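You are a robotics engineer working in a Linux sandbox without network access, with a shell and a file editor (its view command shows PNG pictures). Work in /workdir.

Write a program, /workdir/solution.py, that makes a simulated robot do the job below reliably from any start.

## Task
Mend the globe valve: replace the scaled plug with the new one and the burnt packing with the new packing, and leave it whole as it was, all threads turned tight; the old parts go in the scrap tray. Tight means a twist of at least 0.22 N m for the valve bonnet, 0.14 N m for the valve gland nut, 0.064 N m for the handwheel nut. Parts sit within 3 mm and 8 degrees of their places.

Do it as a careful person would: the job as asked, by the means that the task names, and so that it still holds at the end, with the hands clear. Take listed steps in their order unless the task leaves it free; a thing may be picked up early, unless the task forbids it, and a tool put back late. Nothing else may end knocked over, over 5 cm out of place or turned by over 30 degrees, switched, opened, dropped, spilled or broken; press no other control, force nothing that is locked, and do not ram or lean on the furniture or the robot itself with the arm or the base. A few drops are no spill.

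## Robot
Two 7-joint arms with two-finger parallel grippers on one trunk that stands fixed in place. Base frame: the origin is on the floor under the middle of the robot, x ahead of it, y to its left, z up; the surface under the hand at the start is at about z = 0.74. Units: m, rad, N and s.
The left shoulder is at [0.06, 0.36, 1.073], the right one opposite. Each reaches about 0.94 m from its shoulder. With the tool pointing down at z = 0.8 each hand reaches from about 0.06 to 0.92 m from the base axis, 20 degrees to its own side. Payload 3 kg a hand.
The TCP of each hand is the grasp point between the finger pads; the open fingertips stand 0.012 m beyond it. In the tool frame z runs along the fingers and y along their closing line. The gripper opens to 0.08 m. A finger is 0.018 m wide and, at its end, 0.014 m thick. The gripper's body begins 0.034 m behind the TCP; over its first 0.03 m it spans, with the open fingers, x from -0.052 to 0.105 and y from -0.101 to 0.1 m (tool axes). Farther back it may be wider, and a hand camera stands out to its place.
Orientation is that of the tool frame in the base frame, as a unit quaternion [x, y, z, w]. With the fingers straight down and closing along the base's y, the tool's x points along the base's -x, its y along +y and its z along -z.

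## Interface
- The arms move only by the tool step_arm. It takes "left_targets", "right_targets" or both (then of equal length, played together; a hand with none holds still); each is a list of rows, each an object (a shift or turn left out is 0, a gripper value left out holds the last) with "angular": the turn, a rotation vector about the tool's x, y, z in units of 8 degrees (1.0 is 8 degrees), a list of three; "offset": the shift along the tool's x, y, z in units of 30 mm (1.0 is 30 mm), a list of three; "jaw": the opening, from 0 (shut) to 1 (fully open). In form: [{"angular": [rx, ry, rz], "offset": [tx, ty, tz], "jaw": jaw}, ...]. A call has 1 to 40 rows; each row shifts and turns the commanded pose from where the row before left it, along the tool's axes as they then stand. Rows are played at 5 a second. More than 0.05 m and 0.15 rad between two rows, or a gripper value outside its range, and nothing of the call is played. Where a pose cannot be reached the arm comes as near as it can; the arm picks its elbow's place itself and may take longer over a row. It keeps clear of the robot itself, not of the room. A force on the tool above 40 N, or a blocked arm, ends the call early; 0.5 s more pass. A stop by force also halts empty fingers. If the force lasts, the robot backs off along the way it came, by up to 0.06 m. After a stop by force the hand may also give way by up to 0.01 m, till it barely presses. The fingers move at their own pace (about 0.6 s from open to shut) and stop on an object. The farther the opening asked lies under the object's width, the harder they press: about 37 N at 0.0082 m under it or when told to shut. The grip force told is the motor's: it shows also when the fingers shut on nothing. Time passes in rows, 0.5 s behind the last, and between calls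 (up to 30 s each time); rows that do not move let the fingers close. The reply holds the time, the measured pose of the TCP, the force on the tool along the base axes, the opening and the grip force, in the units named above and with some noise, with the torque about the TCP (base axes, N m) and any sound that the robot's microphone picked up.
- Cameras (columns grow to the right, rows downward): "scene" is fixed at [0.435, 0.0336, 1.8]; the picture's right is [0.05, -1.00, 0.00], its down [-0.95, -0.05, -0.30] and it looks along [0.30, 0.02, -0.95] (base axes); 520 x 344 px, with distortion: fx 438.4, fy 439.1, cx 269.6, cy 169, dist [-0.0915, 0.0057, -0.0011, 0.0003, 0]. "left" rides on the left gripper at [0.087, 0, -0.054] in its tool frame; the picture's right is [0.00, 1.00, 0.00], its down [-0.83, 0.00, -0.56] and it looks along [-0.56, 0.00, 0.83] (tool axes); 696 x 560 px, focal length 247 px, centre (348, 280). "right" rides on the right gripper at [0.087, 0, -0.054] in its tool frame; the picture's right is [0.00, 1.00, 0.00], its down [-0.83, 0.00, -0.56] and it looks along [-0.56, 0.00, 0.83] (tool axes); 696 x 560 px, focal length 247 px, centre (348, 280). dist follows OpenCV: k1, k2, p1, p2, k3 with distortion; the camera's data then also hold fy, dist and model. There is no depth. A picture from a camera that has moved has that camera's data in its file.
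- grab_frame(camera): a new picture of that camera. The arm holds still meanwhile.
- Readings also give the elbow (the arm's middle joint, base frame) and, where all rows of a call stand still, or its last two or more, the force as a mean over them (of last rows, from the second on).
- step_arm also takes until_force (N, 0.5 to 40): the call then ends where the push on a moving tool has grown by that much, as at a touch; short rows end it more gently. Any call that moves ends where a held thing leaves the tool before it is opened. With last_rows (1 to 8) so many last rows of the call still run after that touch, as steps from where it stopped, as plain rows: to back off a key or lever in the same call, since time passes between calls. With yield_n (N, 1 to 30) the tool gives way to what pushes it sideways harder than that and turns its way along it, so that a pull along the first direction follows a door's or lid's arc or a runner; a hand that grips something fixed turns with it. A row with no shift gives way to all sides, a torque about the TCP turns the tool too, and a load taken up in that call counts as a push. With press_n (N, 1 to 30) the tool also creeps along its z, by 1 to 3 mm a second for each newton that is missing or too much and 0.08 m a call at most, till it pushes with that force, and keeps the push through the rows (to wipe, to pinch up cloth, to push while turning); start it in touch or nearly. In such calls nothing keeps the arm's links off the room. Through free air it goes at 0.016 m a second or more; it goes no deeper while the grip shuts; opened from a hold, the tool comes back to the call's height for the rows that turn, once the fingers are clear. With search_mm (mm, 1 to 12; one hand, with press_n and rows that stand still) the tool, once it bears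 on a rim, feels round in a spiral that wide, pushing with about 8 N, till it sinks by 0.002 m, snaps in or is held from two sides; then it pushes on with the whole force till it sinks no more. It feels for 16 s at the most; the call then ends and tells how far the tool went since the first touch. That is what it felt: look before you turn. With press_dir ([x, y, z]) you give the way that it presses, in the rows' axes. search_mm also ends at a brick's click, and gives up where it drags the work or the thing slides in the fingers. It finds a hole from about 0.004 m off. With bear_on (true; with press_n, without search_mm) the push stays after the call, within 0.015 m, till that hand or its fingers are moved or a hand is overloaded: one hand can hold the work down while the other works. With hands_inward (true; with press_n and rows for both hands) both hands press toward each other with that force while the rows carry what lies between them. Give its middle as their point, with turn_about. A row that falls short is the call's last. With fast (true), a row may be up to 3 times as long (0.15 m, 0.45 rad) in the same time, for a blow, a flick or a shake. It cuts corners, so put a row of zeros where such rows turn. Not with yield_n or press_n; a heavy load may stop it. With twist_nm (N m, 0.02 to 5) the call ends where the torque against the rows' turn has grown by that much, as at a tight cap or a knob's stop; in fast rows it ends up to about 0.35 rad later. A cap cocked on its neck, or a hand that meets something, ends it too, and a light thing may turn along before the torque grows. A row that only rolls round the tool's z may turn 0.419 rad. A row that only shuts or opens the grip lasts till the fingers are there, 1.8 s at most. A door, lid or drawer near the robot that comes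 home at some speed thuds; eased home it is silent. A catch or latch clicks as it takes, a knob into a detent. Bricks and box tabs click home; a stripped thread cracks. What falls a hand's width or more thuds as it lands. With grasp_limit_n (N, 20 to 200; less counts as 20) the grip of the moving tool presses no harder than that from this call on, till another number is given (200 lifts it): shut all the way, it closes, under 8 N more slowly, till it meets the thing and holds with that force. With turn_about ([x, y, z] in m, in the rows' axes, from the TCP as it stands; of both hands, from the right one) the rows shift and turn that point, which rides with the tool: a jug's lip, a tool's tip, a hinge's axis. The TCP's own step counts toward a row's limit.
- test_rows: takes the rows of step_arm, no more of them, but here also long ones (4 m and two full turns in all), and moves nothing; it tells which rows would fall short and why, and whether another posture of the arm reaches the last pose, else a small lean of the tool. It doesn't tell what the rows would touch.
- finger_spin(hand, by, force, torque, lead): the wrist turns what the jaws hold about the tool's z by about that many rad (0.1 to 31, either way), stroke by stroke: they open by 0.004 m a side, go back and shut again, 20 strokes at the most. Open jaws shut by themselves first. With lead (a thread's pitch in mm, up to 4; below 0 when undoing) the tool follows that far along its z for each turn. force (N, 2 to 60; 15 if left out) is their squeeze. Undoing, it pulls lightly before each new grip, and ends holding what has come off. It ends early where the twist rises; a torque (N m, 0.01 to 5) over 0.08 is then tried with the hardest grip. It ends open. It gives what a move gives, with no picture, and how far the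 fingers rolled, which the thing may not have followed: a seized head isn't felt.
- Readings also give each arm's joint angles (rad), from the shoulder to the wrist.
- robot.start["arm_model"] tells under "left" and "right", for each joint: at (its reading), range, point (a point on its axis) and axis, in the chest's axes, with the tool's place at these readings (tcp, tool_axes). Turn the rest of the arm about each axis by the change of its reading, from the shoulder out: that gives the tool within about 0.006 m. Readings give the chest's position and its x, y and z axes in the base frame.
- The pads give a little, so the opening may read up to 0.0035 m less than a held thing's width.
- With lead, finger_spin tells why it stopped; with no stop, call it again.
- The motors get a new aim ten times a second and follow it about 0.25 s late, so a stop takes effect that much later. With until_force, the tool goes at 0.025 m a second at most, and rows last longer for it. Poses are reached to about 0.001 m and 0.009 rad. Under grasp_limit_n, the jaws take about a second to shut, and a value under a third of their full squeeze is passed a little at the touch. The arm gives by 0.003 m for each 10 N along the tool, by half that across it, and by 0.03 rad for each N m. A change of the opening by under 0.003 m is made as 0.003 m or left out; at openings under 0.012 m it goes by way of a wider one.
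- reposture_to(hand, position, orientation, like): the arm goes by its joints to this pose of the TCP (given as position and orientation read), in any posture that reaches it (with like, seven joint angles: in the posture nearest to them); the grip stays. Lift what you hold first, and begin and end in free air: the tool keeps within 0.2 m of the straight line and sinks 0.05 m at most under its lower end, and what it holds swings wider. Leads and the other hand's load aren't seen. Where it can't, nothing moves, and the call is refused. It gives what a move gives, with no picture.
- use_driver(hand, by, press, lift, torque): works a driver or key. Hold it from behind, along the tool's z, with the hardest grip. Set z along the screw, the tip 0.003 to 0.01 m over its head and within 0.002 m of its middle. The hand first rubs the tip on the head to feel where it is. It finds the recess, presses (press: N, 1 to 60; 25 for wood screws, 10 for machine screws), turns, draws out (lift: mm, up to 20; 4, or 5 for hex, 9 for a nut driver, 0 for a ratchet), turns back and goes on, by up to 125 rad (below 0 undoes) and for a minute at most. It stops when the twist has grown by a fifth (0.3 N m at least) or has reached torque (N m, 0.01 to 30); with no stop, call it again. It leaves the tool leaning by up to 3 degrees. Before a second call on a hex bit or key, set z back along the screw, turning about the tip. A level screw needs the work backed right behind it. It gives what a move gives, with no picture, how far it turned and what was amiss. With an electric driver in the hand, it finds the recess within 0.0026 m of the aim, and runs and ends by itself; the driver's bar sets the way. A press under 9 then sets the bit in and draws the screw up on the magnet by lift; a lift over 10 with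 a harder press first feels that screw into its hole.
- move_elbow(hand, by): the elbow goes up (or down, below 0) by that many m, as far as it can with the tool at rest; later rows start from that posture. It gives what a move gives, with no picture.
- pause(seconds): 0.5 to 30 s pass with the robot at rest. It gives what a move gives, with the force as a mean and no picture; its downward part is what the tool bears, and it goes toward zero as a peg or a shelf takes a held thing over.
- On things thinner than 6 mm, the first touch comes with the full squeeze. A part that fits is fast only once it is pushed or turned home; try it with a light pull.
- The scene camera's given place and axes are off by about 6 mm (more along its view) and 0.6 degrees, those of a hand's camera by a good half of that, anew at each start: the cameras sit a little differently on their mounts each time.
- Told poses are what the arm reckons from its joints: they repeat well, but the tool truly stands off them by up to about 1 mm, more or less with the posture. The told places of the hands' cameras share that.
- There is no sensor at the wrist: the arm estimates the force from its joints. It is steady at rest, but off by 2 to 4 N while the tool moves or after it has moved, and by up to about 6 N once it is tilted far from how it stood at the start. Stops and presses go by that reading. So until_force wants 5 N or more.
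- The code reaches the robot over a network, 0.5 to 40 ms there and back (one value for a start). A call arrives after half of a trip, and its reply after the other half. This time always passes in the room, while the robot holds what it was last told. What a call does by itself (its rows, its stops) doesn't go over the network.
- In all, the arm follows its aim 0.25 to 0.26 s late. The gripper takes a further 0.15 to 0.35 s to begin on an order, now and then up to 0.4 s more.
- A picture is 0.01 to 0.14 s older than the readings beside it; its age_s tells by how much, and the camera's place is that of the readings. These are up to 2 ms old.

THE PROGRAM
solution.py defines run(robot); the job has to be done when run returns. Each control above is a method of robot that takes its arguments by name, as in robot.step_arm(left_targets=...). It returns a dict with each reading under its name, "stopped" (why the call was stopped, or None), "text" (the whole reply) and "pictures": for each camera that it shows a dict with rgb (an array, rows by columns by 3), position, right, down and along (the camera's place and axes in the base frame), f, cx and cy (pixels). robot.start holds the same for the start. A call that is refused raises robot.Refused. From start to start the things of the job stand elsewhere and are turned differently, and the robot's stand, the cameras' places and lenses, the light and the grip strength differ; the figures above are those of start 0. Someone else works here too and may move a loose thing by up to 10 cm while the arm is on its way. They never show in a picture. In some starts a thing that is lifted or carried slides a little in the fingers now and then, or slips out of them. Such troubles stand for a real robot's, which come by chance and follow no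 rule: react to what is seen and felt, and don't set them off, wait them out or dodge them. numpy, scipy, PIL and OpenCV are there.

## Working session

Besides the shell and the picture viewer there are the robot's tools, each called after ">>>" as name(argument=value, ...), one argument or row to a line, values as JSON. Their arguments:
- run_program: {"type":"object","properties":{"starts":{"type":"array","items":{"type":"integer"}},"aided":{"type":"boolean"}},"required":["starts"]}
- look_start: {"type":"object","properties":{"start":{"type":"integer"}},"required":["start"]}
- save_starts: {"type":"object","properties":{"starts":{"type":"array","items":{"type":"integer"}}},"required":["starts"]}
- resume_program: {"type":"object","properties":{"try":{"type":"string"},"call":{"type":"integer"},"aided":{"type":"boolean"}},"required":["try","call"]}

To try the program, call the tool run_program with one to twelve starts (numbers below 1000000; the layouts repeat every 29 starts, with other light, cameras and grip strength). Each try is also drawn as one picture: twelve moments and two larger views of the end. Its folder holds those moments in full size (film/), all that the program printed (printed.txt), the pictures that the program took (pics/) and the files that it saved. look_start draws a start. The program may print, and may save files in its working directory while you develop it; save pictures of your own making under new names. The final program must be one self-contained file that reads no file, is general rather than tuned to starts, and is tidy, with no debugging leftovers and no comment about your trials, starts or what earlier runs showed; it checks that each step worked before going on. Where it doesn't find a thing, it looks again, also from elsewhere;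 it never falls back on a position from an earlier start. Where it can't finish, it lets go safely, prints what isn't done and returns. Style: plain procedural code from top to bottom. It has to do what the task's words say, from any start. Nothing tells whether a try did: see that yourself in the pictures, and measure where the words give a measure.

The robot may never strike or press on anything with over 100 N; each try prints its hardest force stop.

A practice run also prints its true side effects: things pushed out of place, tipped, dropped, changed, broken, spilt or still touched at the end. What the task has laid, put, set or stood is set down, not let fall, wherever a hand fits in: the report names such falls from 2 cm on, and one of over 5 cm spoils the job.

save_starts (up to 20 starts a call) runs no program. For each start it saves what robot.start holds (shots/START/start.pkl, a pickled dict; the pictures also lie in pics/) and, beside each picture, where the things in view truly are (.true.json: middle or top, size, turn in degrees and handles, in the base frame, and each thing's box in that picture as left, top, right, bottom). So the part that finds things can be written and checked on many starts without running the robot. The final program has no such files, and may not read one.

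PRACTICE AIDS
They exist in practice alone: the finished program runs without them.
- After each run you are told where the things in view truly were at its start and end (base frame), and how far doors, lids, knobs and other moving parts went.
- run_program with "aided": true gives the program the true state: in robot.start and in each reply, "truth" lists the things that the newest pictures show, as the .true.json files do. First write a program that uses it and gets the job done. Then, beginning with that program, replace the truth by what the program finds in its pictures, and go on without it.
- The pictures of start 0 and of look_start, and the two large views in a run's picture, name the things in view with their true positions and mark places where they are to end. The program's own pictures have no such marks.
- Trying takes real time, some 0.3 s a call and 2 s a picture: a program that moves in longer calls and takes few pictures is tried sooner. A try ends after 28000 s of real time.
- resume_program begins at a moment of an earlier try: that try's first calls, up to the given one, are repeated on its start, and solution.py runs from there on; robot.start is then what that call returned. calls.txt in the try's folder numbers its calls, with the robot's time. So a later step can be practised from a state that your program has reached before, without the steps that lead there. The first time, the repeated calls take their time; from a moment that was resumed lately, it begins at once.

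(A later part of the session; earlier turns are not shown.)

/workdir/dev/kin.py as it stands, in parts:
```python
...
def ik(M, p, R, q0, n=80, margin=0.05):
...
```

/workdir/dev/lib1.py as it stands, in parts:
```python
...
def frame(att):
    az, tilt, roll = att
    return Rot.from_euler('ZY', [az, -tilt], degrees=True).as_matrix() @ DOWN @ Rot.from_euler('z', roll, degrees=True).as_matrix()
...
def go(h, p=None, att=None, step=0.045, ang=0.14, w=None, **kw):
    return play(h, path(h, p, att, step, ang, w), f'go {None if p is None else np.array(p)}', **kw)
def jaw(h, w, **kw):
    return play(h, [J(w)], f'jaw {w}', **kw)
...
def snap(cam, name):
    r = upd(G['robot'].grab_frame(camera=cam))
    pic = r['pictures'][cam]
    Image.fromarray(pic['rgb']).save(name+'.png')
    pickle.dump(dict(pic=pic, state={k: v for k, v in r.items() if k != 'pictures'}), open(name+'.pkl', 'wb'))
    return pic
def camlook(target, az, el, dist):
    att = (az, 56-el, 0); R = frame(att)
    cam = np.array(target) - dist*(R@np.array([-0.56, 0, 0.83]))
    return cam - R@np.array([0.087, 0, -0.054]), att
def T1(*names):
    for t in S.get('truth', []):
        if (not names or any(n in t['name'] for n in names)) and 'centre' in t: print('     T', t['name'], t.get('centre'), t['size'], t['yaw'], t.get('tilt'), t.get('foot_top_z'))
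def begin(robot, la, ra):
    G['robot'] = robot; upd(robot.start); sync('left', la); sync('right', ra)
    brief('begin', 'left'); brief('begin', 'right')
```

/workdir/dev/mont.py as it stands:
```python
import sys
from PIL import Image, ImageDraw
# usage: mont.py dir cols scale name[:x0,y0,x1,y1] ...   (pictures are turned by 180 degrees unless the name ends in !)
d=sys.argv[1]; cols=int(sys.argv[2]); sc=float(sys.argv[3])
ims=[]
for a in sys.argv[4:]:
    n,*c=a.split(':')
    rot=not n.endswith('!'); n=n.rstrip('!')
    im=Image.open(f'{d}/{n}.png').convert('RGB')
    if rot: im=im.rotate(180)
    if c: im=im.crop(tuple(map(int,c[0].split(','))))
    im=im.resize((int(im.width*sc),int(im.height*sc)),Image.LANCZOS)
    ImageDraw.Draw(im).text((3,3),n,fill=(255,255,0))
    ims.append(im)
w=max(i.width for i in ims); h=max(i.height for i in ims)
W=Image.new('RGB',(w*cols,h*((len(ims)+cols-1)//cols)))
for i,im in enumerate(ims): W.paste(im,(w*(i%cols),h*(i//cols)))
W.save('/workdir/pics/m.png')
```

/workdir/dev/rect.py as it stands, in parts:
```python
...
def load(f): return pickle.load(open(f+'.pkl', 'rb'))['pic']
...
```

```bash
cd /workdir; cat dev/lib1.py dev/kin.py > dev/t2.py; cat >> dev/t2.py <<'EOF'
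st = pickle.load(open('shots/1/start.pkl','rb'))
M = st['arm_model']['right']
print(np.array(M['range']))
q0=[0.3,0.7,0,1.9,0,0,-2.3]
for p in ([0.43,-0.1,0.775],[0.5,-0.1,0.775],[0.55,-0.1,0.775]):
  for az in (-60,-40,-20,0,20,45,70,90):
    print(p, az, ik(M,np.array(p),frame((az,38,-180)),q0,n=200))
EOF
python dev/t2.py
```

```text
[[-2.8623  2.8623]
 [-1.7279  1.7279]
 [-2.8623  2.8623]
 [ 0.1047  3.0369]
 [-2.8623  2.8623]
 [-0.576   3.1241]
 [-3.6477  2.0769]]
[0.43, -0.1, 0.775] -60 [ 1.9712  0.9627 -1.0024  2.389   0.4072  0.5591 -1.4139]
[0.43, -0.1, 0.775] -40 [ 1.9608  0.894  -0.9606  2.5283  0.2774  0.2194 -1.5686]
[0.43, -0.1, 0.775] -20 [ 1.8856  0.8585 -0.8987  2.6363  0.2171 -0.1372 -1.8052]
[0.43, -0.1, 0.775] 0 [ 1.6908  0.8175 -0.7932  2.7001  0.1165 -0.4965 -2.0856]
[0.43, -0.1, 0.775] 20 None
[0.43, -0.1, 0.775] 45 None
[0.43, -0.1, 0.775] 70 None
[0.43, -0.1, 0.775] 90 [-0.4629  0.8994  0.6747  2.1527 -2.5136 -0.2611 -2.1835]
[0.5, -0.1, 0.775] -60 [ 1.7506  0.9835 -0.9624  2.2337  0.3011  0.5534 -1.429 ]
[0.5, -0.1, 0.775] -40 [ 1.7677  0.9534 -0.9362  2.372   0.2972  0.2235 -1.6887]
[0.5, -0.1, 0.775] -20 [ 1.6668  0.8891 -0.8399  2.4742  0.3127 -0.1302 -2.0177]
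[0.5, -0.1, 0.775] 0 [ 1.4744  0.8319 -0.7673  2.5411  0.0206 -0.4618 -2.1534]
[0.5, -0.1, 0.775] 20 None
[0.5, -0.1, 0.775] 45 None
[0.5, -0.1, 0.775] 70 [-0.2068  0.7468  0.393   2.4036 -0.9608 -0.4189 -3.3458]
[0.5, -0.1, 0.775] 90 [-0.2151  0.8981  0.4277  1.9028 -2.3499 -0.4754 -2.2421]
[0.55, -0.1, 0.775] -60 [ 1.6115  1.0202 -0.9379  2.1017  0.265   0.5737 -1.4573]
[0.55, -0.1, 0.775] -40 [ 1.6184  0.976  -0.9104  2.2477  0.2275  0.2377 -1.7007]
[0.55, -0.1, 0.775] -20 [ 1.5235  0.9121 -0.829   2.3539  0.193  -0.1072 -1.995 ]
[0.55, -0.1, 0.775] 0 [ 1.2714  0.8123 -0.6434  2.4105  0.1301 -0.4195 -2.3729]
[0.55, -0.1, 0.775] 20 None
[0.55, -0.1, 0.775] 45 None
[0.55, -0.1, 0.775] 70 [-0.3688  0.932   0.5784  1.9316 -2.2672 -0.2282 -2.1127]
[0.55, -0.1, 0.775] 90 None
```

```bash
cd /workdir; cat dev/lib1.py > solution.py; cat >> solution.py <<'EOF'
def run(robot):
    begin(robot, (-80, 56, 0), (20, 38, -180))
    h = 'right'
    x, y = 0.631, -0.020
    go(h, [0.47, 0.0, 0.96], (-35, 38, -180))
    go(h, [0.47, 0.0, 0.785])
    go(h, [0.47, 0.0, 0.765], step=0.003, until_force=5)
    jaw(h, 0.05)
    snap(h, 'h0'); T1('bonnet')
    go(h, [0.47, 0.0, 0.98])
    go(h, [x, y, 0.96], (0, 0, -180), w=0.03)
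    snap(h, 'h1'); snap('left', 'h1l')
    go('left', *camlook([x, y, 0.85], -80, 10, 0.26))
    snap('left', 'h2l')
    go(h, [x, y, 0.889], step=0.01, until_force=8)
    snap(h, 'h2')
    jaw(h, 0)
    go(h, [x, y, 0.93], step=0.005, until_force=25)
    snap(h, 'h3'); snap('left', 'h3l'); T1('spindle', 'plug')
EOF
```

```text
(no output)
```

>>> resume_program(
  try="013_start1",
  call=264,
  aided=true,
)

```text
start 1: the program ran to its end; ended at 569 s after 17 calls; force stops 0; side effects: globe spindle is still touched; picture: runs/015_start1/film.png
truly, at the start (base frame, m): new plug middle [0.574, 0.22, 0.774], turned 75.0 degrees; new packing middle [0.648, 0.367, 0.745], turned 31.0 degrees; red handwheel middle [0.635, -0.02, 0.9], turned -90.0 degrees; wheel washer middle [0.635, -0.02, 0.907], turned -90.0 degrees; valve bonnet middle [0.635, -0.02, 0.836], turned -90.0 degrees; valve gland nut middle [0.635, -0.02, 0.868], turned -90.0 degrees; handwheel nut middle [0.635, -0.02, 0.916], turned -90.0 degrees; globe scrap top [0.661, -0.273, 0.744], turned -114.0 degrees; scrap tray middle [0.661, -0.273, 0.751], turned -114.0 degrees; valve spares board middle [0.622, 0.217, 0.75], turned -85.0 degrees; globe valve body middle [0.635, -0.02, 0.781], turned -90.0 degrees
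truly, at the end (base frame, m): new plug middle [0.574, 0.22, 0.774], turned 75.0 degrees; valve spindle middle [0.631, -0.021, 0.911], turned -91.0 degrees; gland follower middle [0.43, -0.201, 0.744], turned -89.0 degrees; red handwheel middle [0.5, -0.101, 0.745], turned -89.0 degrees; wheel washer middle [0.499, -0.101, 0.752], turned -90.0 degrees; valve bonnet middle [0.473, -0.003, 0.764], turned -49.0 degrees; valve gland nut middle [0.5, -0.281, 0.756], turned 90.0 degrees; handwheel nut middle [0.5, -0.201, 0.746], turned -90.0 degrees; scaled plug middle [0.631, -0.02, 0.813], turned -89.0 degrees; burnt packing middle [0.664, -0.273, 0.749], turned -96.0 degrees; globe scrap top [0.661, -0.273, 0.744], turned -114.0 degrees; globe valve body middle [0.631, -0.02, 0.781], turned -90.0 degrees; valve spares board middle [0.622, 0.217, 0.75], turned -85.0 degrees; globe valve leaflet middle [0.886, -0.049, 0.873], turned -84.0 degrees; scrap tray middle [0.661, -0.273, 0.751], turned -114.0 degrees
e=[ 0.2  0.1 -0. ] F=[0.8, -1.6, -2.8] M=[0.07, 0.14, -0.29] w=0.08 gf=0.0 q7=-2.435
[549.2] r begin: p=[ 0.6287 -0.0198  0.9633] att=[  20.   38. -180.] e=[ 0.1 -0.1 -0. ] F=[-1.4, 0.3, -0.8] M=[0.14, 0.04, -0.18] w=0.0288 gf=38.1 q7=-2.346
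[551.1] r go [0.47 0.   0.96] : p=[ 0.4702 -0.0006  0.9591] att=[ -35.   38. -180.] e=[-0.3  0.2  0. ] F=[1.5, 0.9, -0.5] M=[-0.15, 0.25, -0.15] w=0.0288 gf=38.1 q7=-1.19
[553.2] r go [0.47  0.    0.785] : p=[ 0.4696 -0.0011  0.7847] att=[ -35.   38. -180.] e=[-0.4  0.2  0.1] F=[0.6, 0.5, 0.9] M=[0.02, 0.14, -0.17] w=0.0288 gf=37.8 q7=-1.08
[554.7] r go [0.47  0.    0.765] {'until_force': 5}: p=[ 0.4701 -0.0008  0.7763] att=[ -35.   38. -180.] e=[-0.4  0.2  0.1] F=[1.2, 0.8, -0.5] M=[-0.07, 0.37, -0.33] w=0.0288 gf=37.8 q7=-1.072
     | stopped in row 5 (right hand): the force on the tool changed by as much as was asked; the commanded pose now lies on the row's line, as far along as the tool got
[555.8] r jaw 0.05 : p=[ 0.4701 -0.0008  0.7764] att=[ -35.   38. -180.] e=[-0.4  0.2  0.1] F=[0.4, 0.2, 2.2] M=[0.05, 0.27, -0.2] w=0.0499 gf=0.2 q7=-1.072
     T valve bonnet [0.473, -0.003, 0.764] [0.041, 0.041, 0.048] -49.0 0 [0.74, 0.788]
[557.5] r go [0.47 0.   0.98] : p=[ 0.4682 -0.001   0.9795] att=[ -35.   38. -180.] e=[ 0.4 -0.1 -0.1] F=[0.3, 0.4, 1.6] M=[-0.01, -0.02, -0.18] w=0.0499 gf=0.0 q7=-1.169
[559.5] r go [ 0.631 -0.02   0.96 ] : p=[ 0.6298 -0.0206  0.9603] att=[   0.    0. -180.] e=[0.1 0.3 0.2] F=[-0.4, 0.8, 0.2] M=[-0.23, -0.09, -0.06] w=0.0298 gf=0.0 q7=-2.78
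[562.0] l go [0.6037 0.1347 0.9202] : p=[0.6033 0.1358 0.9202] att=[-80.  46.   0.] e=[-0.3 -0.1 -0.1] F=[1.4, 0.4, -1.9] M=[-0.19, -0.01, -0.23] w=0.08 gf=0.1 q7=-2.164
[565.5] r go [ 0.631 -0.02   0.889] {'until_force': 8}: p=[ 0.6303 -0.0204  0.8887] att=[   0.    0. -180.] e=[0.1 0.1 0. ] F=[0.8, -0.2, 1.1] M=[-0.08, 0.17, -0.02] w=0.0298 gf=0.0 q7=-2.813
[566.9] r jaw 0 : p=[ 0.6301 -0.0203  0.8887] att=[   0.    0. -180.] e=[0.1 0.1 0. ] F=[0.4, 0.3, 1.1] M=[-0.13, 0.14, 0.01] w=0.0099 gf=37.7 q7=-2.813
[569.2] r go [ 0.631 -0.02   0.93 ] {'until_force': 25}: p=[ 0.63   -0.0204  0.9303] att=[   0.    0. -180.] e=[0.1 0.1 0. ] F=[-0.3, -0.1, -1.2] M=[-0.11, -0.1, -0.1] w=0.0099 gf=38.5 q7=-2.786
     T new plug [0.574, 0.22, 0.774] [0.021, 0.021, 0.05] 75.0 0 [0.749, 0.799]
     T valve spindle [0.631, -0.021, 0.911] [0.018, 0.018, 0.092] -91.0 0 [0.866, 0.957]
     T scaled plug [0.631, -0.02, 0.813] [0.021, 0.021, 0.05] -89.0 0 [0.788, 0.838]
```

```bash
cd /workdir; tail -1 runs/015_start1/calls.txt; python dev/mont.py runs/015_start1 3 1.5 'h1!:160,200,540,560' 'h2!:160,200,540,560' 'h3!:160,200,540,560' h1l:160,100,540,460 h2l:160,100,540,460 h3l:160,100,540,460
```

```text
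281 569.4 s grab_frame
```

View /workdir/pics/m.png

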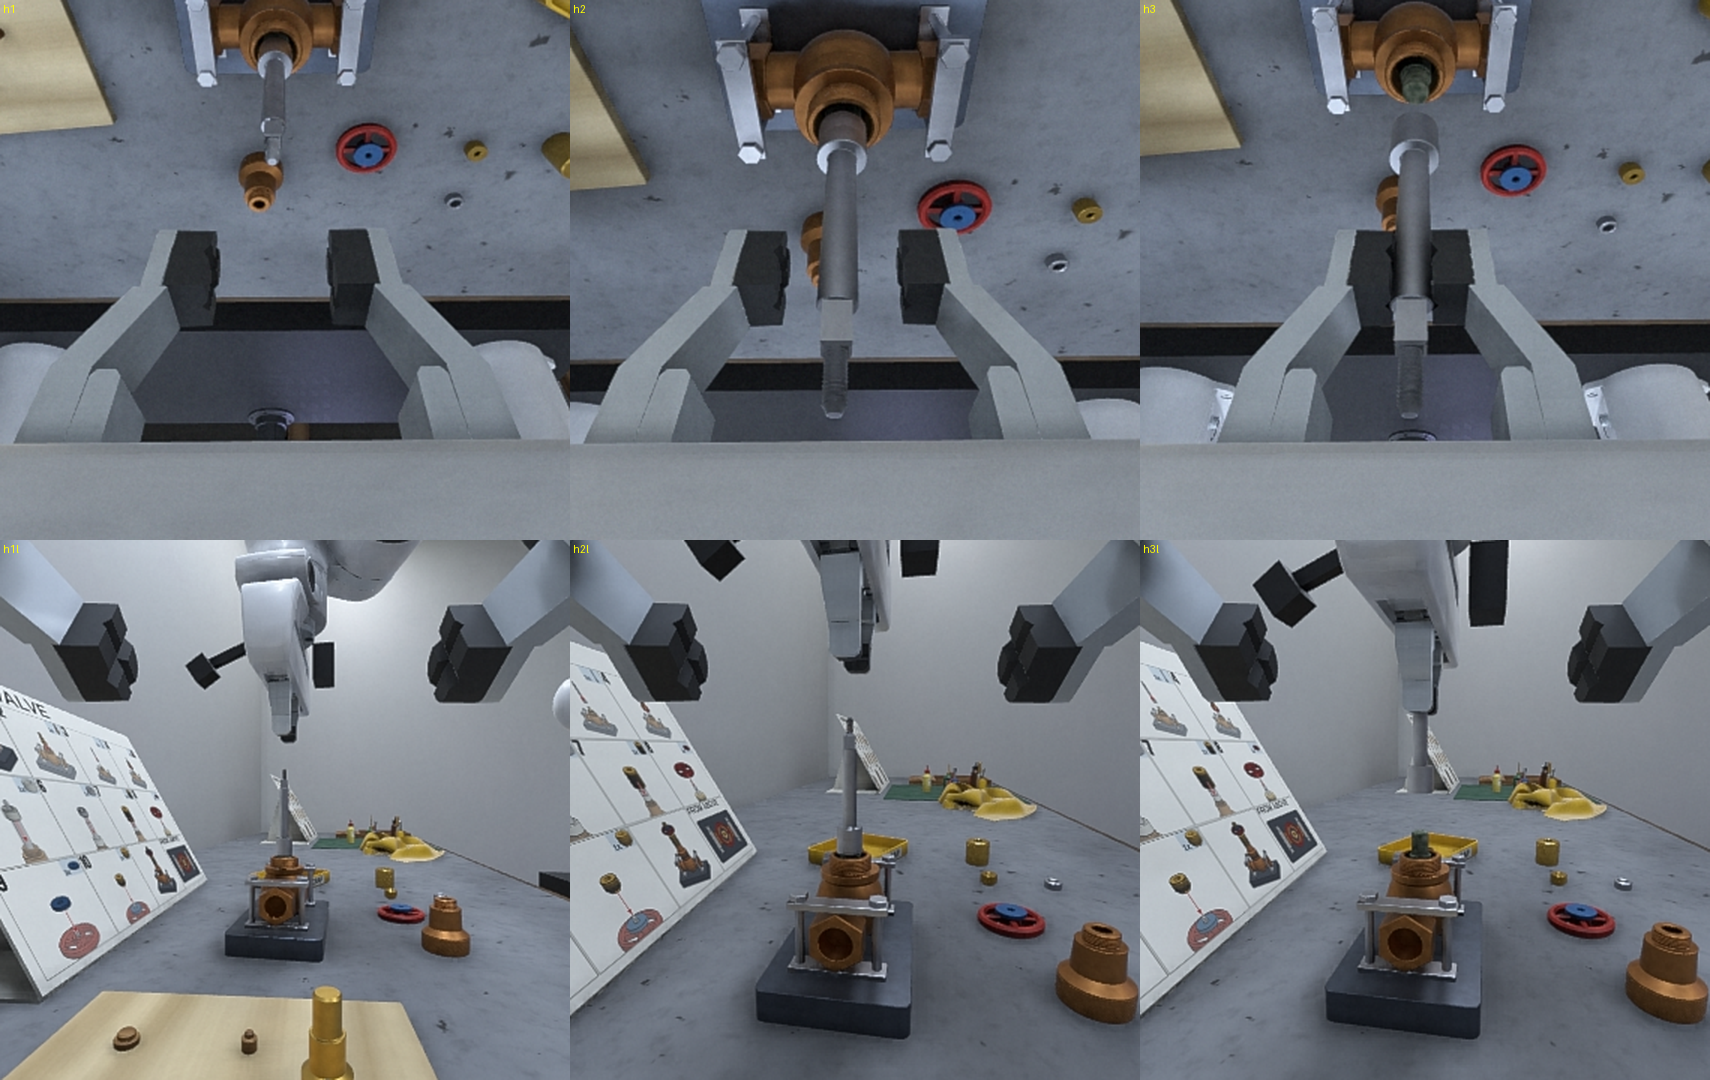

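```bash
cd /workdir; cat dev/lib1.py > solution.py; cat >> solution.py <<'EOF'
def run(robot):
    begin(robot, (-80, 46, 0), (0, 0, -180))
    h = 'right'
    x, y = 0.631, -0.020
    go(h, [0.55, -0.08, 0.95], (0, 0, -90), ang=0.44, fast=True)
    go(h, [0.40, -0.12, 0.93], (0, 0, 0), ang=0.44, fast=True)
    go(h, [0.40, -0.12, 0.815])
    go(h, [0.40, -0.12, 0.80], step=0.003, until_force=5)
    jaw(h, 0.04)
    snap(h, 'i0'); T1('spindle')
    go(h, [0.40, -0.12, 0.93])
    go(h, [x, y, 0.93], w=0.03)
    go(h, [x, y, 0.86])
    snap(h, 'i1')
    go(h, [x, y, 0.836], step=0.01, until_force=8)
    jaw(h, 0)
    snap(h, 'i2')
    go(h, [x, y, 0.89], step=0.005, until_force=25)
    snap(h, 'i3'); snap('left', 'i3l'); T1('plug')
    go(h, [0.65, -0.30, 0.89])
    snap('left', 'i4l')
    go(h, [0.65, -0.30, 0.805])
    go(h, [0.65, -0.30, 0.785], step=0.003, until_force=5)
    jaw(h, 0.04)
    snap(h, 'i4'); T1('plug')
    go(h, [0.65, -0.30, 0.92])
    go(h, *camlook([x, y, 0.82], 80, 30, 0.28))
    h = 'left'
    go(h, [0.574, 0.22, 0.90], (0, 0, 0), w=0.04)
    go(h, [0.574, 0.22, 0.82])
    snap(h, 'i5')
    go(h, [0.574, 0.22, 0.797], step=0.01, until_force=8)
    jaw(h, 0)
    go(h, [0.574, 0.22, 0.90])
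    snap(h, 'i6'); T1('plug')
    go(h, [x, y, 0.90])
    go(h, [x, y, 0.875])
    snap(h, 'i7'); snap('right', 'i7r'); T1('plug', 'body')
    go(h, [x, y, 0.830], step=0.003, until_force=6)
    snap(h, 'i8'); snap('right', 'i8r'); T1('plug', 'body')
EOF
```

```text
(no output)
```

>>> resume_program(
  try="015_start1",
  call=281,
  aided=true,
)

```text
start 1: the program ran to its end; ended at 613 s after 38 calls; force stops 0; side effects: globe plug is still touched; picture: runs/016_start1/film.png
truly, at the start (base frame, m): new plug middle [0.574, 0.22, 0.774], turned 75.0 degrees; new packing middle [0.648, 0.367, 0.745], turned 31.0 degrees; red handwheel middle [0.635, -0.02, 0.9], turned -90.0 degrees; wheel washer middle [0.635, -0.02, 0.907], turned -90.0 degrees; valve bonnet middle [0.635, -0.02, 0.836], turned -90.0 degrees; valve gland nut middle [0.635, -0.02, 0.868], turned -90.0 degrees; handwheel nut middle [0.635, -0.02, 0.916], turned -90.0 degrees; globe scrap top [0.661, -0.273, 0.744], turned -114.0 degrees; scrap tray middle [0.661, -0.273, 0.751], turned -114.0 degrees; valve spares board middle [0.622, 0.217, 0.75], turned -85.0 degrees; globe valve body middle [0.635, -0.02, 0.781], turned -90.0 degrees
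truly, at the end (base frame, m): new plug middle [0.631, -0.021, 0.813], turned 74.0 degrees; new packing middle [0.648, 0.367, 0.745], turned 31.0 degrees; valve spindle middle [0.4, -0.12, 0.786], turned 90.0 degrees; red handwheel middle [0.5, -0.101, 0.745], turned -89.0 degrees; wheel washer middle [0.499, -0.101, 0.752], turned -90.0 degrees; valve bonnet middle [0.473, -0.003, 0.764], turned -49.0 degrees; handwheel nut middle [0.5, -0.201, 0.746], turned -90.0 degrees; burnt packing middle [0.664, -0.273, 0.749], turned -96.0 degrees; globe scrap top [0.661, -0.273, 0.744], turned -114.0 degrees; globe valve body middle [0.631, -0.02, 0.781], turned -90.0 degrees; scrap tray middle [0.661, -0.273, 0.751], turned -114.0 degrees; globe valve leaflet middle [0.886, -0.049, 0.873], turned -84.0 degrees; valve spares board middle [0.622, 0.217, 0.75], turned -85.0 degrees
]
     T scaled plug [0.65, -0.3, 0.769] [0.021, 0.021, 0.05] -89.0 0 [0.744, 0.794]
[594.0] r go [ 0.65 -0.3   0.92] : p=[ 0.6505 -0.3003  0.92  ] att=[0. 0. 0.] e=[-0.1  0.   0.1] F=[1.0, 0.1, 0.6] M=[-0.1, 0.1, -0.14] w=0.0403 gf=0.1 q7=-0.166
[597.5] r go [ 0.6065 -0.1588  0.9497] : p=[ 0.6068 -0.1588  0.9491] att=[80. 26.  0.] e=[-0.3 -0.   0. ] F=[-1.5, -0.3, 1.8] M=[-0.19, -0.16, -0.06] w=0.0403 gf=0.1 q7=-1.702
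[600.4] l go [0.574 0.22  0.9  ] : p=[0.5742 0.2198 0.9004] att=[0. 0. 0.] e=[ 0.2 -0.2 -0.1] F=[2.2, -1.4, -0.7] M=[0.18, 0.27, 0.03] w=0.04 gf=0.1 q7=0.173
[602.1] l go [0.574 0.22  0.82 ] : p=[0.5747 0.2196 0.8204] att=[0. 0. 0.] e=[ 0.2 -0.2  0. ] F=[0.0, -0.3, 1.2] M=[-0.05, -0.07, -0.14] w=0.04 gf=0.1 q7=0.093
[603.8] l go [0.574 0.22  0.797] {'until_force': 8}: p=[0.5748 0.2192 0.7975] att=[0. 0. 0.] e=[ 0.2 -0.2  0. ] F=[0.7, -1.5, 1.7] M=[-0.02, 0.0, -0.01] w=0.04 gf=0.1 q7=0.073
[604.9] l jaw 0 : p=[0.5748 0.2192 0.7975] att=[0. 0. 0.] e=[ 0.2 -0.2  0. ] F=[0.8, -1.4, 1.6] M=[-0.02, -0.01, -0.01] w=0.0112 gf=37.9 q7=0.073
[606.0] l go [0.574 0.22  0.9  ] : p=[0.5743 0.2197 0.9007] att=[0. 0. 0.] e=[ 0.3 -0.2  0. ] F=[0.6, -0.8, -1.5] M=[0.12, 0.12, -0.14] w=0.0112 gf=38.0 q7=0.182
     T new plug [0.573, 0.22, 0.877] [0.021, 0.021, 0.05] 75.0 1 [0.852, 0.902]
     T scaled plug [0.65, -0.3, 0.769] [0.021, 0.021, 0.05] -89.0 0 [0.744, 0.794]
[607.9] l go [ 0.631 -0.02   0.9  ] : p=[ 0.6317 -0.0211  0.8996] att=[0. 0. 0.] e=[ 0.3 -0.2  0. ] F=[2.7, 0.5, -3.4] M=[-0.19, 0.35, -0.05] w=0.0112 gf=38.0 q7=0.489
[608.6] l go [ 0.631 -0.02   0.875] : p=[ 0.6318 -0.0207  0.8755] att=[0. 0. 0.] e=[ 0.2 -0.3  0. ] F=[1.7, 0.9, -1.3] M=[-0.34, 0.19, -0.28] w=0.0112 gf=38.0 q7=0.482
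     T new plug [0.631, -0.02, 0.852] [0.021, 0.021, 0.05] 75.0 1 [0.827, 0.877]
     T scaled plug [0.65, -0.3, 0.769] [0.021, 0.021, 0.05] -89.0 0 [0.744, 0.794]
     T globe valve body [0.631, -0.02, 0.781] [0.14, 0.09, 0.082] -90.0 0 [0.74, 0.822]
[612.7] l go [ 0.631 -0.02   0.83 ] {'until_force': 6}: p=[ 0.6319 -0.0206  0.8366] att=[0. 0. 0.] e=[ 0.2 -0.2  0. ] F=[3.2, 0.0, -0.4] M=[-0.16, 0.36, 0.02] w=0.0109 gf=37.6 q7=0.463
     | stopped in row 15 (left hand): the force on the tool changed by as much as was asked; the commanded pose now lies on the row's line, as far along as the tool got
     T new plug [0.631, -0.021, 0.813] [0.021, 0.021, 0.05] 74.0 1 [0.788, 0.838]
     T globe valve body [0.631, -0.02, 0.781] [0.14, 0.09, 0.082] -90.0 0 [0.74, 0.822]
```

```bash
cd /workdir; tail -1 runs/016_start1/calls.txt; cut -c1-200 runs/016_start1/printed.txt | head -40; python dev/mont.py runs/016_start1 4 1.2 i1:160,0,540,360 i2:160,0,540,360 i3:160,0,540,360 i4:160,0,540,360 i3l:160,100,540,460 i6:160,0,540,360 i7:160,0,540,360 i7r:160,100,540,460  i8:160,0,540,360 i8r:160,100,540,460 i4l:160,100,540,460 i0:160,0,540,360
```

```text
319 612.9 s grab_frame
[569.4] l begin: p=[0.6029 0.1355 0.9201] att=[-80.  46.   0.] e=[-0.3  0.1 -0.2] F=[1.4, 0.5, -1.8] M=[-0.19, 0.0, -0.23] w=0.08 gf=0.0 q7=-2.162
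[569.4] r begin: p=[ 0.6299 -0.0204  0.9302] att=[   0.    0. -180.] e=[0.1 0.1 0. ] F=[-0.3, -0.5, -1.1] M=[-0.08, -0.1, -0.1] w=0.0099 gf=38.2 q7=-2.786
[570.9] r go [ 0.55 -0.08  0.95] {'fast': True}: p=[ 0.55   -0.0801  0.949 ] att=[  0.   0. -90.] e=[ 0.1 -0.2  0.3] F=[0.0, 0.0, 0.2] M=[0.0, 0.07, -0.13] w=0.0099 gf=37.9 q7=-1.274
[572.5] r go [ 0.4  -0.12  0.93] {'fast': True}: p=[ 0.4    -0.1197  0.9282] att=[0. 0. 0.] e=[-0.3 -0.2  0. ] F=[-0.5, 1.4, -0.1] M=[-0.21, -0.09, -0.04] w=0.0099 gf=38.0 q7=0.771
[573.6] r go [ 0.4   -0.12   0.815] : p=[ 0.4008 -0.1206  0.814 ] att=[0. 0. 0.] e=[ 0.2 -0.3  0. ] F=[0.0, 1.0, 0.0] M=[-0.27, -0.14, -0.03] w=0.0099 gf=38.3 q7=0.304
[575.1] r go [ 0.4  -0.12  0.8 ] {'until_force': 5}: p=[ 0.4007 -0.1203  0.8045] att=[0. 0. 0.] e=[ 0.1 -0.3  0. ] F=[-0.2, -0.7, -0.4] M=[0.03, 0.09, -0.11] w=0.0099 gf=38.0 q7=0.267
     | stopped in row 5 (right hand): the force on the tool changed by as much as was asked; the commanded pose now lies on the row's line, as far along as the tool got
[576.5] r jaw 0.04 : p=[ 0.4007 -0.1203  0.8045] att=[0. 0. 0.] e=[ 0.1 -0.3  0. ] F=[-0.4, -0.5, -0.6] M=[0.02, 0.06, -0.12] w=0.0397 gf=0.0 q7=0.267
     T valve spindle [0.4, -0.12, 0.786] [0.018, 0.018, 0.092] 90.0 0 [0.74, 0.831]
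[577.8] r go [ 0.4  -0.12  0.93] : p=[ 0.3998 -0.12    0.9295] att=[0. 0. 0.] e=[-0.1 -0.1  0. ] F=[-1.7, -0.3, -0.6] M=[-0.17, -0.27, -0.04] w=0.0397 gf=0.1 q7=0.782
[579.7] r go [ 0.631 -0.02   0.93 ] : p=[ 0.6305 -0.0193  0.9289] att=[0. 0. 0.] e=[-0.1  0.2  0.1] F=[-1.0, 0.1, -0.3] M=[-0.19, -0.09, -0.13] w=0.0298 gf=0.0 q7=0.281
[580.6] r go [ 0.631 -0.02   0.86 ] : p=[ 0.6311 -0.0189  0.8602] att=[0. 0. 0.] e=[0.  0.  0.1] F=[-0.3, -0.3, 1.1] M=[-0.09, -0.15, -0.11] w=0.0298 gf=0.1 q7=0.248
[582.3] r go [ 0.631 -0.02   0.836] {'until_force': 8}: p=[ 0.6308 -0.0198  0.835 ] att=[0. 0. 0.] e=[-0.1  0.   0.1] F=[0.1, 0.5, 1.0] M=[-0.17, -0.16, -0.17] w=0.0298 gf=0.2 q7=0.223
[583.4] r jaw 0 : p=[ 0.6309 -0.0195  0.8353] att=[0. 0. 0.] e=[0.  0.  0.1] F=[-0.3, 0.9, 0.3] M=[-0.2, -0.2, -0.22] w=0.0112 gf=37.8 q7=0.223
[586.3] r go [ 0.631 -0.02   0.89 ] {'until_force': 25}: p=[ 0.6305 -0.019   0.8896] att=[0. 0. 0.] e=[-0.1  0.1  0.1] F=[-0.6, -1.0, -0.6] M=[0.08, -0.18, -0.07] w=0.0112 gf=37.8 q7=0.262
     T new plug [0.574, 0.22, 0.774] [0.021, 0.021, 0.05] 75.0 0 [0.749, 0.799]
     T scaled plug [0.63, -0.019, 0.867] [0.021, 0.021, 0.05] -89.0 0 [0.842, 0.892]
[588.6] r go [ 0.65 -0.3   0.89] : p=[ 0.6499 -0.2989  0.8902] att=[0. 0. 0.] e=[0.  0.  0.1] F=[-1.3, 0.4, -0.1] M=[-0.07, -0.12, 0.07] w=0.0112 gf=37.7 q7=-0.206
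[589.7] r go [ 0.65  -0.3    0.805] : p=[ 0.6496 -0.2998  0.8052] att=[0. 0. 0.] e=[ 0.  -0.1  0. ] F=[-1.3, -0.3, -0.9] M=[0.03, -0.34, -0.11] w=0.0112 gf=38.4 q7=-0.304
[591.6] r go [ 0.65  -0.3    0.785] {'until_force': 5}: p=[ 0.6498 -0.2998  0.7911] att=[0. 0. 0.] e=[-0.1  0.   0.1] F=[-1.1, -0.4, 0.9] M=[-0.14, -0.1, -0.01] w=0.0112 gf=38.2 q7=-0.312
     | stopped in row 7 (right hand): the force on the tool changed by as much as was asked; the commanded pose now lies on the row's line, as far along as the tool got
[592.7] r jaw 0.04 : p=[ 0.6497 -0.2998  0.7911] att=[0. 0. 0.] e=[-0.1  0.   0.1] F=[-1.4, -0.4, 1.0] M=[-0.12, -0.13, 0.0] w=0.0403 gf=0.1 q7=-0.312
     T new plug [0.574, 0.22, 0.774] [0.021, 0.021, 0.05] 75.0 0 [0.749, 0.799]
     T scaled plug [0.65, -0.3, 0.769] [0.021, 0.021, 0.05] -89.0 0 [0.744, 0.794]
[594.0] r go [ 0.65 -0.3   0.92] : p=[ 0.6505 -0.3003  0.92  ] att=[0. 0. 0.] e=[-0.1  0.   0.1] F=[1.0, 0.1, 0.6] M=[-0.1, 0.1, -0.14] w=0.0403 gf=0.1 q7=-0.166
[597.5] r go [ 0.6065 -0.1588  0.9497] : p=[ 0.6068 -0.1588  0.9491] att=[80. 26.  0.] e=[-0.3 -0.   0. ] F=[-1.5, -0.3, 1.8] M=[-0.19, -0.16, -0.06] w=0.0403 gf=0.1 q7=-1.702
[600.4] l go [0.574 0.22  0.9  ] : p=[0.5742 0.2198 0.9004] att=[0. 0. 0.] e=[ 0.2 -0.2 -0.1] F=[2.2, -1.4, -0.7] M=[0.18, 0.27, 0.03] w=0.04 gf=0.1 q7=0.173
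[602.1] l go [0.574 0.22  0.82 ] : p=[0.5747 0.2196 0.8204] att=[0. 0. 0.] e=[ 0.2 -0.2  0. ] F=[0.0, -0.3, 1.2] M=[-0.05, -0.07, -0.14] w=0.04 gf=0.1 q7=0.093
[603.8] l go [0.574 0.22  0.797] {'until_force': 8}: p=[0.5748 0.2192 0.7975] att=[0. 0. 0.] e=[ 0.2 -0.2  0. ] F=[0.7, -1.5, 1.7] M=[-0.02, 0.0, -0.01] w=0.04 gf=0.1 q7=0.073
[604.9] l jaw 0 : p=[0.5748 0.2192 0.7975] att=[0. 0. 0.] e=[ 0.2 -0.2  0. ] F=[0.8, -1.4, 1.6] M=[-0.02, -0.01, -0.01] w=0.0112 gf=37.9 q7=0.073
[606.0] l go [0.574 0.22  0.9  ] : p=[0.5743 0.2197 0.9007] att=[0. 0. 0.] e=[ 0.3 -0.2  0. ] F=[0.6, -0.8, -1.5] M=[0.12, 0.12, -0.14] w=0.0112 gf=38.0 q7=0.182
     T new plug [0.573, 0.22, 0.877] [0.021, 0.021, 0.05] 75.0 1 [0.852, 0.902]
     T scaled plug [0.65, -0.3, 0.769] [0.021, 0.021, 0.05] -89.0 0 [0.744, 0.794]
[607.9] l go [ 0.631 -0.02   0.9  ] : p=[ 0.6317 -0.0211  0.8996] att=[0. 0. 0.] e=[ 0.3 -0.2  0. ] F=[2.7, 0.5, -3.4] M=[-0.19, 0.35, -0.05] w=0.0112 gf=38.0 q7=0.489
[608.6] l go [ 0.631 -0.02   0.875] : p=[ 0.6318 -0.0207  0.8755] att=[0. 0. 0.] e=[ 0.2 -0.3  0. ] F=[1.7, 0.9, -1.3] M=[-0.34, 0.19, -0.28] w=0.0112 gf=38.0 q7=0.482
     T new plug [0.631, -0.02, 0.852] [0.021, 0.021, 0.05] 75.0 1 [0.827, 0.877]
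     T scaled plug [0.65, -0.3, 0.769] [0.021, 0.021, 0.05] -89.0 0 [0.744, 0.794]
     T globe valve body [0.631, -0.02, 0.781] [0.14, 0.09, 0.082] -90.0 0 [0.74, 0.822]
[612.7] l go [ 0.631 -0.02   0.83 ] {'until_force': 6}: p=[ 0.6319 -0.0206  0.8366] att=[0. 0. 0.] e=[ 0.2 -0.2  0. ] F=[3.2, 0.0, -0.4] M=[-0.16, 0.36, 0.02] w=0.0109 gf=37.6 q7=0.463
     | stopped in row 15 (left hand): the force on the tool changed by as much as was asked; the commanded pose now lies on the row's line, as far along as the tool got
```

View /workdir/pics/m.png

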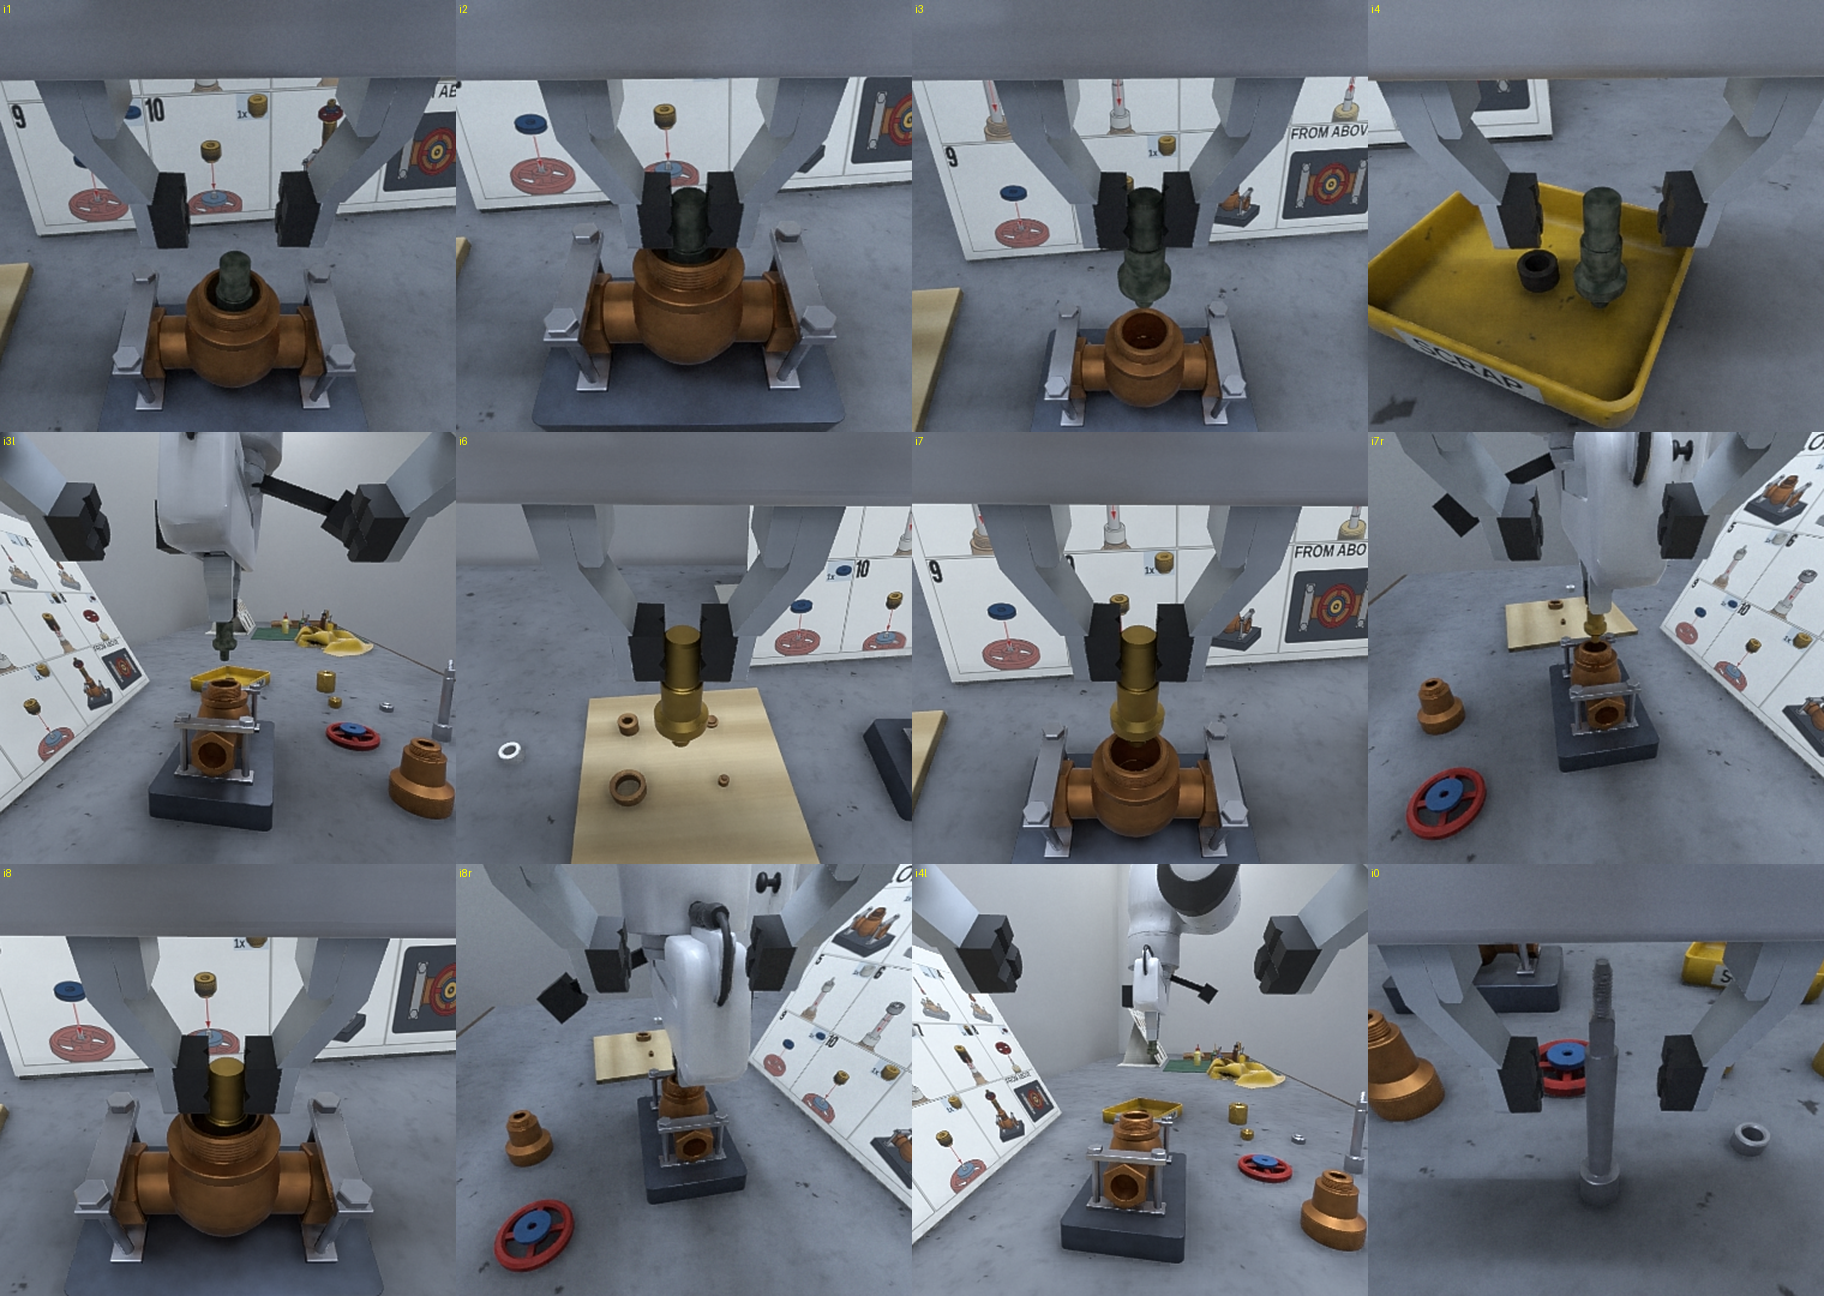

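```bash
cd /workdir; cat dev/lib1.py > solution.py; cat >> solution.py <<'EOF'
def run(robot):
    begin(robot, (0, 0, 0), (80, 26, 0))
    x, y = 0.631, -0.020
    h = 'left'
    jaw(h, 0.03)
    go(h, [x, y, 0.93])
    go(h, *camlook([x, y, 0.85], -80, 10, 0.33))
    T1('plug')
    h = 'right'
    go(h, [0.40, -0.12, 0.93], (0, 0, 0), w=0.035)
    go(h, [0.40, -0.12, 0.805], step=0.02)
    jaw(h, 0)
    go(h, [0.40, -0.12, 0.93])
    go(h, [0.55, -0.08, 0.95], (0, 0, -90), ang=0.44, fast=True)
    go(h, [x, y, 0.93], (0, 0, -180), ang=0.44, fast=True)
    go(h, [x, y, 0.91])
    snap(h, 'j0'); snap('left', 'j0l'); T1('spindle', 'plug')
    go(h, [x, y, 0.884], step=0.003, until_force=6)
    jaw(h, 0.035)
    snap(h, 'j1'); T1('spindle', 'plug')
    go(h, [x, y, 0.96])
    go(h, [0.47, 0.0, 0.96], (-35, 38, -180), w=0.05)
    go(h, [0.47, 0.0, 0.776], step=0.03)
    jaw(h, 0)
    go(h, [0.47, 0.0, 0.965])
    snap(h, 'j2'); T1('bonnet')
    B = np.array([x, y, 0.96])
    def at(az): return B - 0.005*frame((az, 38, -180))[:, 2]
    go(h, at(50), (50, 38, -180))
    snap(h, 'j3'); snap('left', 'j3l'); T1('bonnet', 'spindle')
    B[2] = 0.842
    go(h, at(50), step=0.005, until_force=6)
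    snap(h, 'j4'); snap('left', 'j4l'); T1('bonnet', 'spindle')
EOF
```

```text
(no output)
```

>>> resume_program(
  try="016_start1",
  call=319,
  aided=true,
)

```text
start 1: the program ran to its end; ended at 650 s after 27 calls; force stops 0; side effects: globe bonnet is still touched; picture: runs/017_start1/film.png
truly, at the start (base frame, m): new plug middle [0.574, 0.22, 0.774], turned 75.0 degrees; new packing middle [0.648, 0.367, 0.745], turned 31.0 degrees; red handwheel middle [0.635, -0.02, 0.9], turned -90.0 degrees; wheel washer middle [0.635, -0.02, 0.907], turned -90.0 degrees; valve bonnet middle [0.635, -0.02, 0.836], turned -90.0 degrees; valve gland nut middle [0.635, -0.02, 0.868], turned -90.0 degrees; handwheel nut middle [0.635, -0.02, 0.916], turned -90.0 degrees; globe scrap top [0.661, -0.273, 0.744], turned -114.0 degrees; scrap tray middle [0.661, -0.273, 0.751], turned -114.0 degrees; valve spares board middle [0.622, 0.217, 0.75], turned -85.0 degrees; globe valve body middle [0.635, -0.02, 0.781], turned -90.0 degrees
truly, at the end (base frame, m): new packing middle [0.648, 0.367, 0.745], turned 31.0 degrees; valve spindle middle [0.631, -0.02, 0.87], turned -91.0 degrees; gland follower middle [0.43, -0.201, 0.744], turned -89.0 degrees; red handwheel middle [0.5, -0.101, 0.745], turned -89.0 degrees; wheel washer middle [0.499, -0.101, 0.752], turned -90.0 degrees; valve bonnet middle [0.631, -0.02, 0.842], turned 34.0 degrees; valve gland nut middle [0.5, -0.281, 0.756], turned 90.0 degrees; handwheel nut middle [0.5, -0.201, 0.746], turned -90.0 degrees; scaled plug middle [0.65, -0.3, 0.769], turned -89.0 degrees; burnt packing middle [0.664, -0.273, 0.749], turned -96.0 degrees; globe scrap top [0.661, -0.273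, 0.744], turned -114.0 degrees; globe valve body middle [0.631, -0.02, 0.781], turned -90.0 degrees; valve spares board middle [0.622, 0.217, 0.75], turned -85.0 degrees; globe valve leaflet middle [0.886, -0.049, 0.873], turned -84.0 degrees; scrap tray middle [0.661, -0.273, 0.751], turned -114.0 degrees
 0.   0.  -0.2] F=[0.2, -0.3, 0.9] M=[-0.16, 0.07, -0.16] w=0.0099 gf=38.2 q7=-2.625
     | stopped in row 9 (right hand): the force on the tool changed by as much as was asked; the commanded pose now lies on the row's line, as far along as the tool got
[632.9] r jaw 0.035 : p=[ 0.6309 -0.02    0.8884] att=[   0.    0. -180.] e=[ 0.   0.  -0.2] F=[0.3, -0.4, 0.8] M=[-0.17, 0.08, -0.16] w=0.0349 gf=0.0 q7=-2.625
     T new plug [0.631, -0.02, 0.813] [0.021, 0.021, 0.05] 74.0 0 [0.788, 0.838]
     T valve spindle [0.632, -0.02, 0.87] [0.018, 0.018, 0.092] -90.0 0 [0.824, 0.915]
     T scaled plug [0.65, -0.3, 0.769] [0.021, 0.021, 0.05] -89.0 0 [0.744, 0.794]
[634.1] r go [ 0.631 -0.02   0.96 ] : p=[ 0.6309 -0.0195  0.9594] att=[   0.    0. -180.] e=[-0.  -0.1  0.3] F=[0.7, 0.2, 1.1] M=[-0.14, -0.08, -0.11] w=0.0349 gf=0.1 q7=-2.621
[636.2] r go [0.47 0.   0.96] : p=[ 0.47   -0.0005  0.9597] att=[ -35.   38. -180.] e=[-0.   0.1  0. ] F=[0.2, -1.8, 2.6] M=[0.12, 0.06, -0.2] w=0.0499 gf=0.1 q7=-1.059
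[638.1] r go [0.47  0.    0.776] : p=[ 0.4706 -0.0004  0.7757] att=[ -35.   38. -180.] e=[-0.1  0.1 -0.1] F=[0.5, 0.3, 1.5] M=[-0.02, 0.03, -0.25] w=0.0499 gf=0.1 q7=-0.756
[639.7] r jaw 0 : p=[ 0.4704 -0.0006  0.7757] att=[ -35.   38. -180.] e=[-0.1  0.1 -0.1] F=[0.3, -1.1, 1.4] M=[0.05, 0.02, -0.27] w=0.0291 gf=37.9 q7=-0.756
[641.2] r go [0.47  0.    0.965] : p=[ 0.4702 -0.0005  0.9644] att=[ -35.   38. -180.] e=[-0.2  0.2 -0.1] F=[1.2, 0.3, -1.2] M=[-0.08, 0.18, -0.25] w=0.0288 gf=38.2 q7=-1.072
     T valve bonnet [0.473, -0.003, 0.953] [0.041, 0.041, 0.048] -49.0 0 [0.929, 0.977]
[644.3] r go [ 0.629  -0.0224  0.9639] : p=[ 0.63   -0.0222  0.9652] att=[  50.   38. -180.] e=[ 0.1 -0.   0.5] F=[-0.4, 0.7, -0.3] M=[-0.2, -0.1, -0.23] w=0.0288 gf=37.8 q7=-3.091
     T valve spindle [0.632, -0.02, 0.87] [0.018, 0.018, 0.092] -90.0 0 [0.824, 0.915]
     T valve bonnet [0.632, -0.021, 0.953] [0.041, 0.041, 0.048] 36.0 1 [0.928, 0.977]
[650.2] r go [ 0.629  -0.0224  0.8459] {'until_force': 6}: p=[ 0.6293 -0.0218  0.8547] att=[  50.   38. -180.] e=[0.1 0.1 0.4] F=[-1.2, 0.5, 2.5] M=[-0.14, -0.15, -0.33] w=0.0288 gf=38.2 q7=-2.967
     | stopped in row 24 (right hand): the force on the tool changed by as much as was asked; the commanded pose now lies on the row's line, as far along as the tool got
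     T valve spindle [0.631, -0.02, 0.87] [0.018, 0.018, 0.092] -91.0 0 [0.824, 0.915]
     T valve bonnet [0.631, -0.02, 0.842] [0.041, 0.041, 0.048] 34.0 0 [0.818, 0.866]
```

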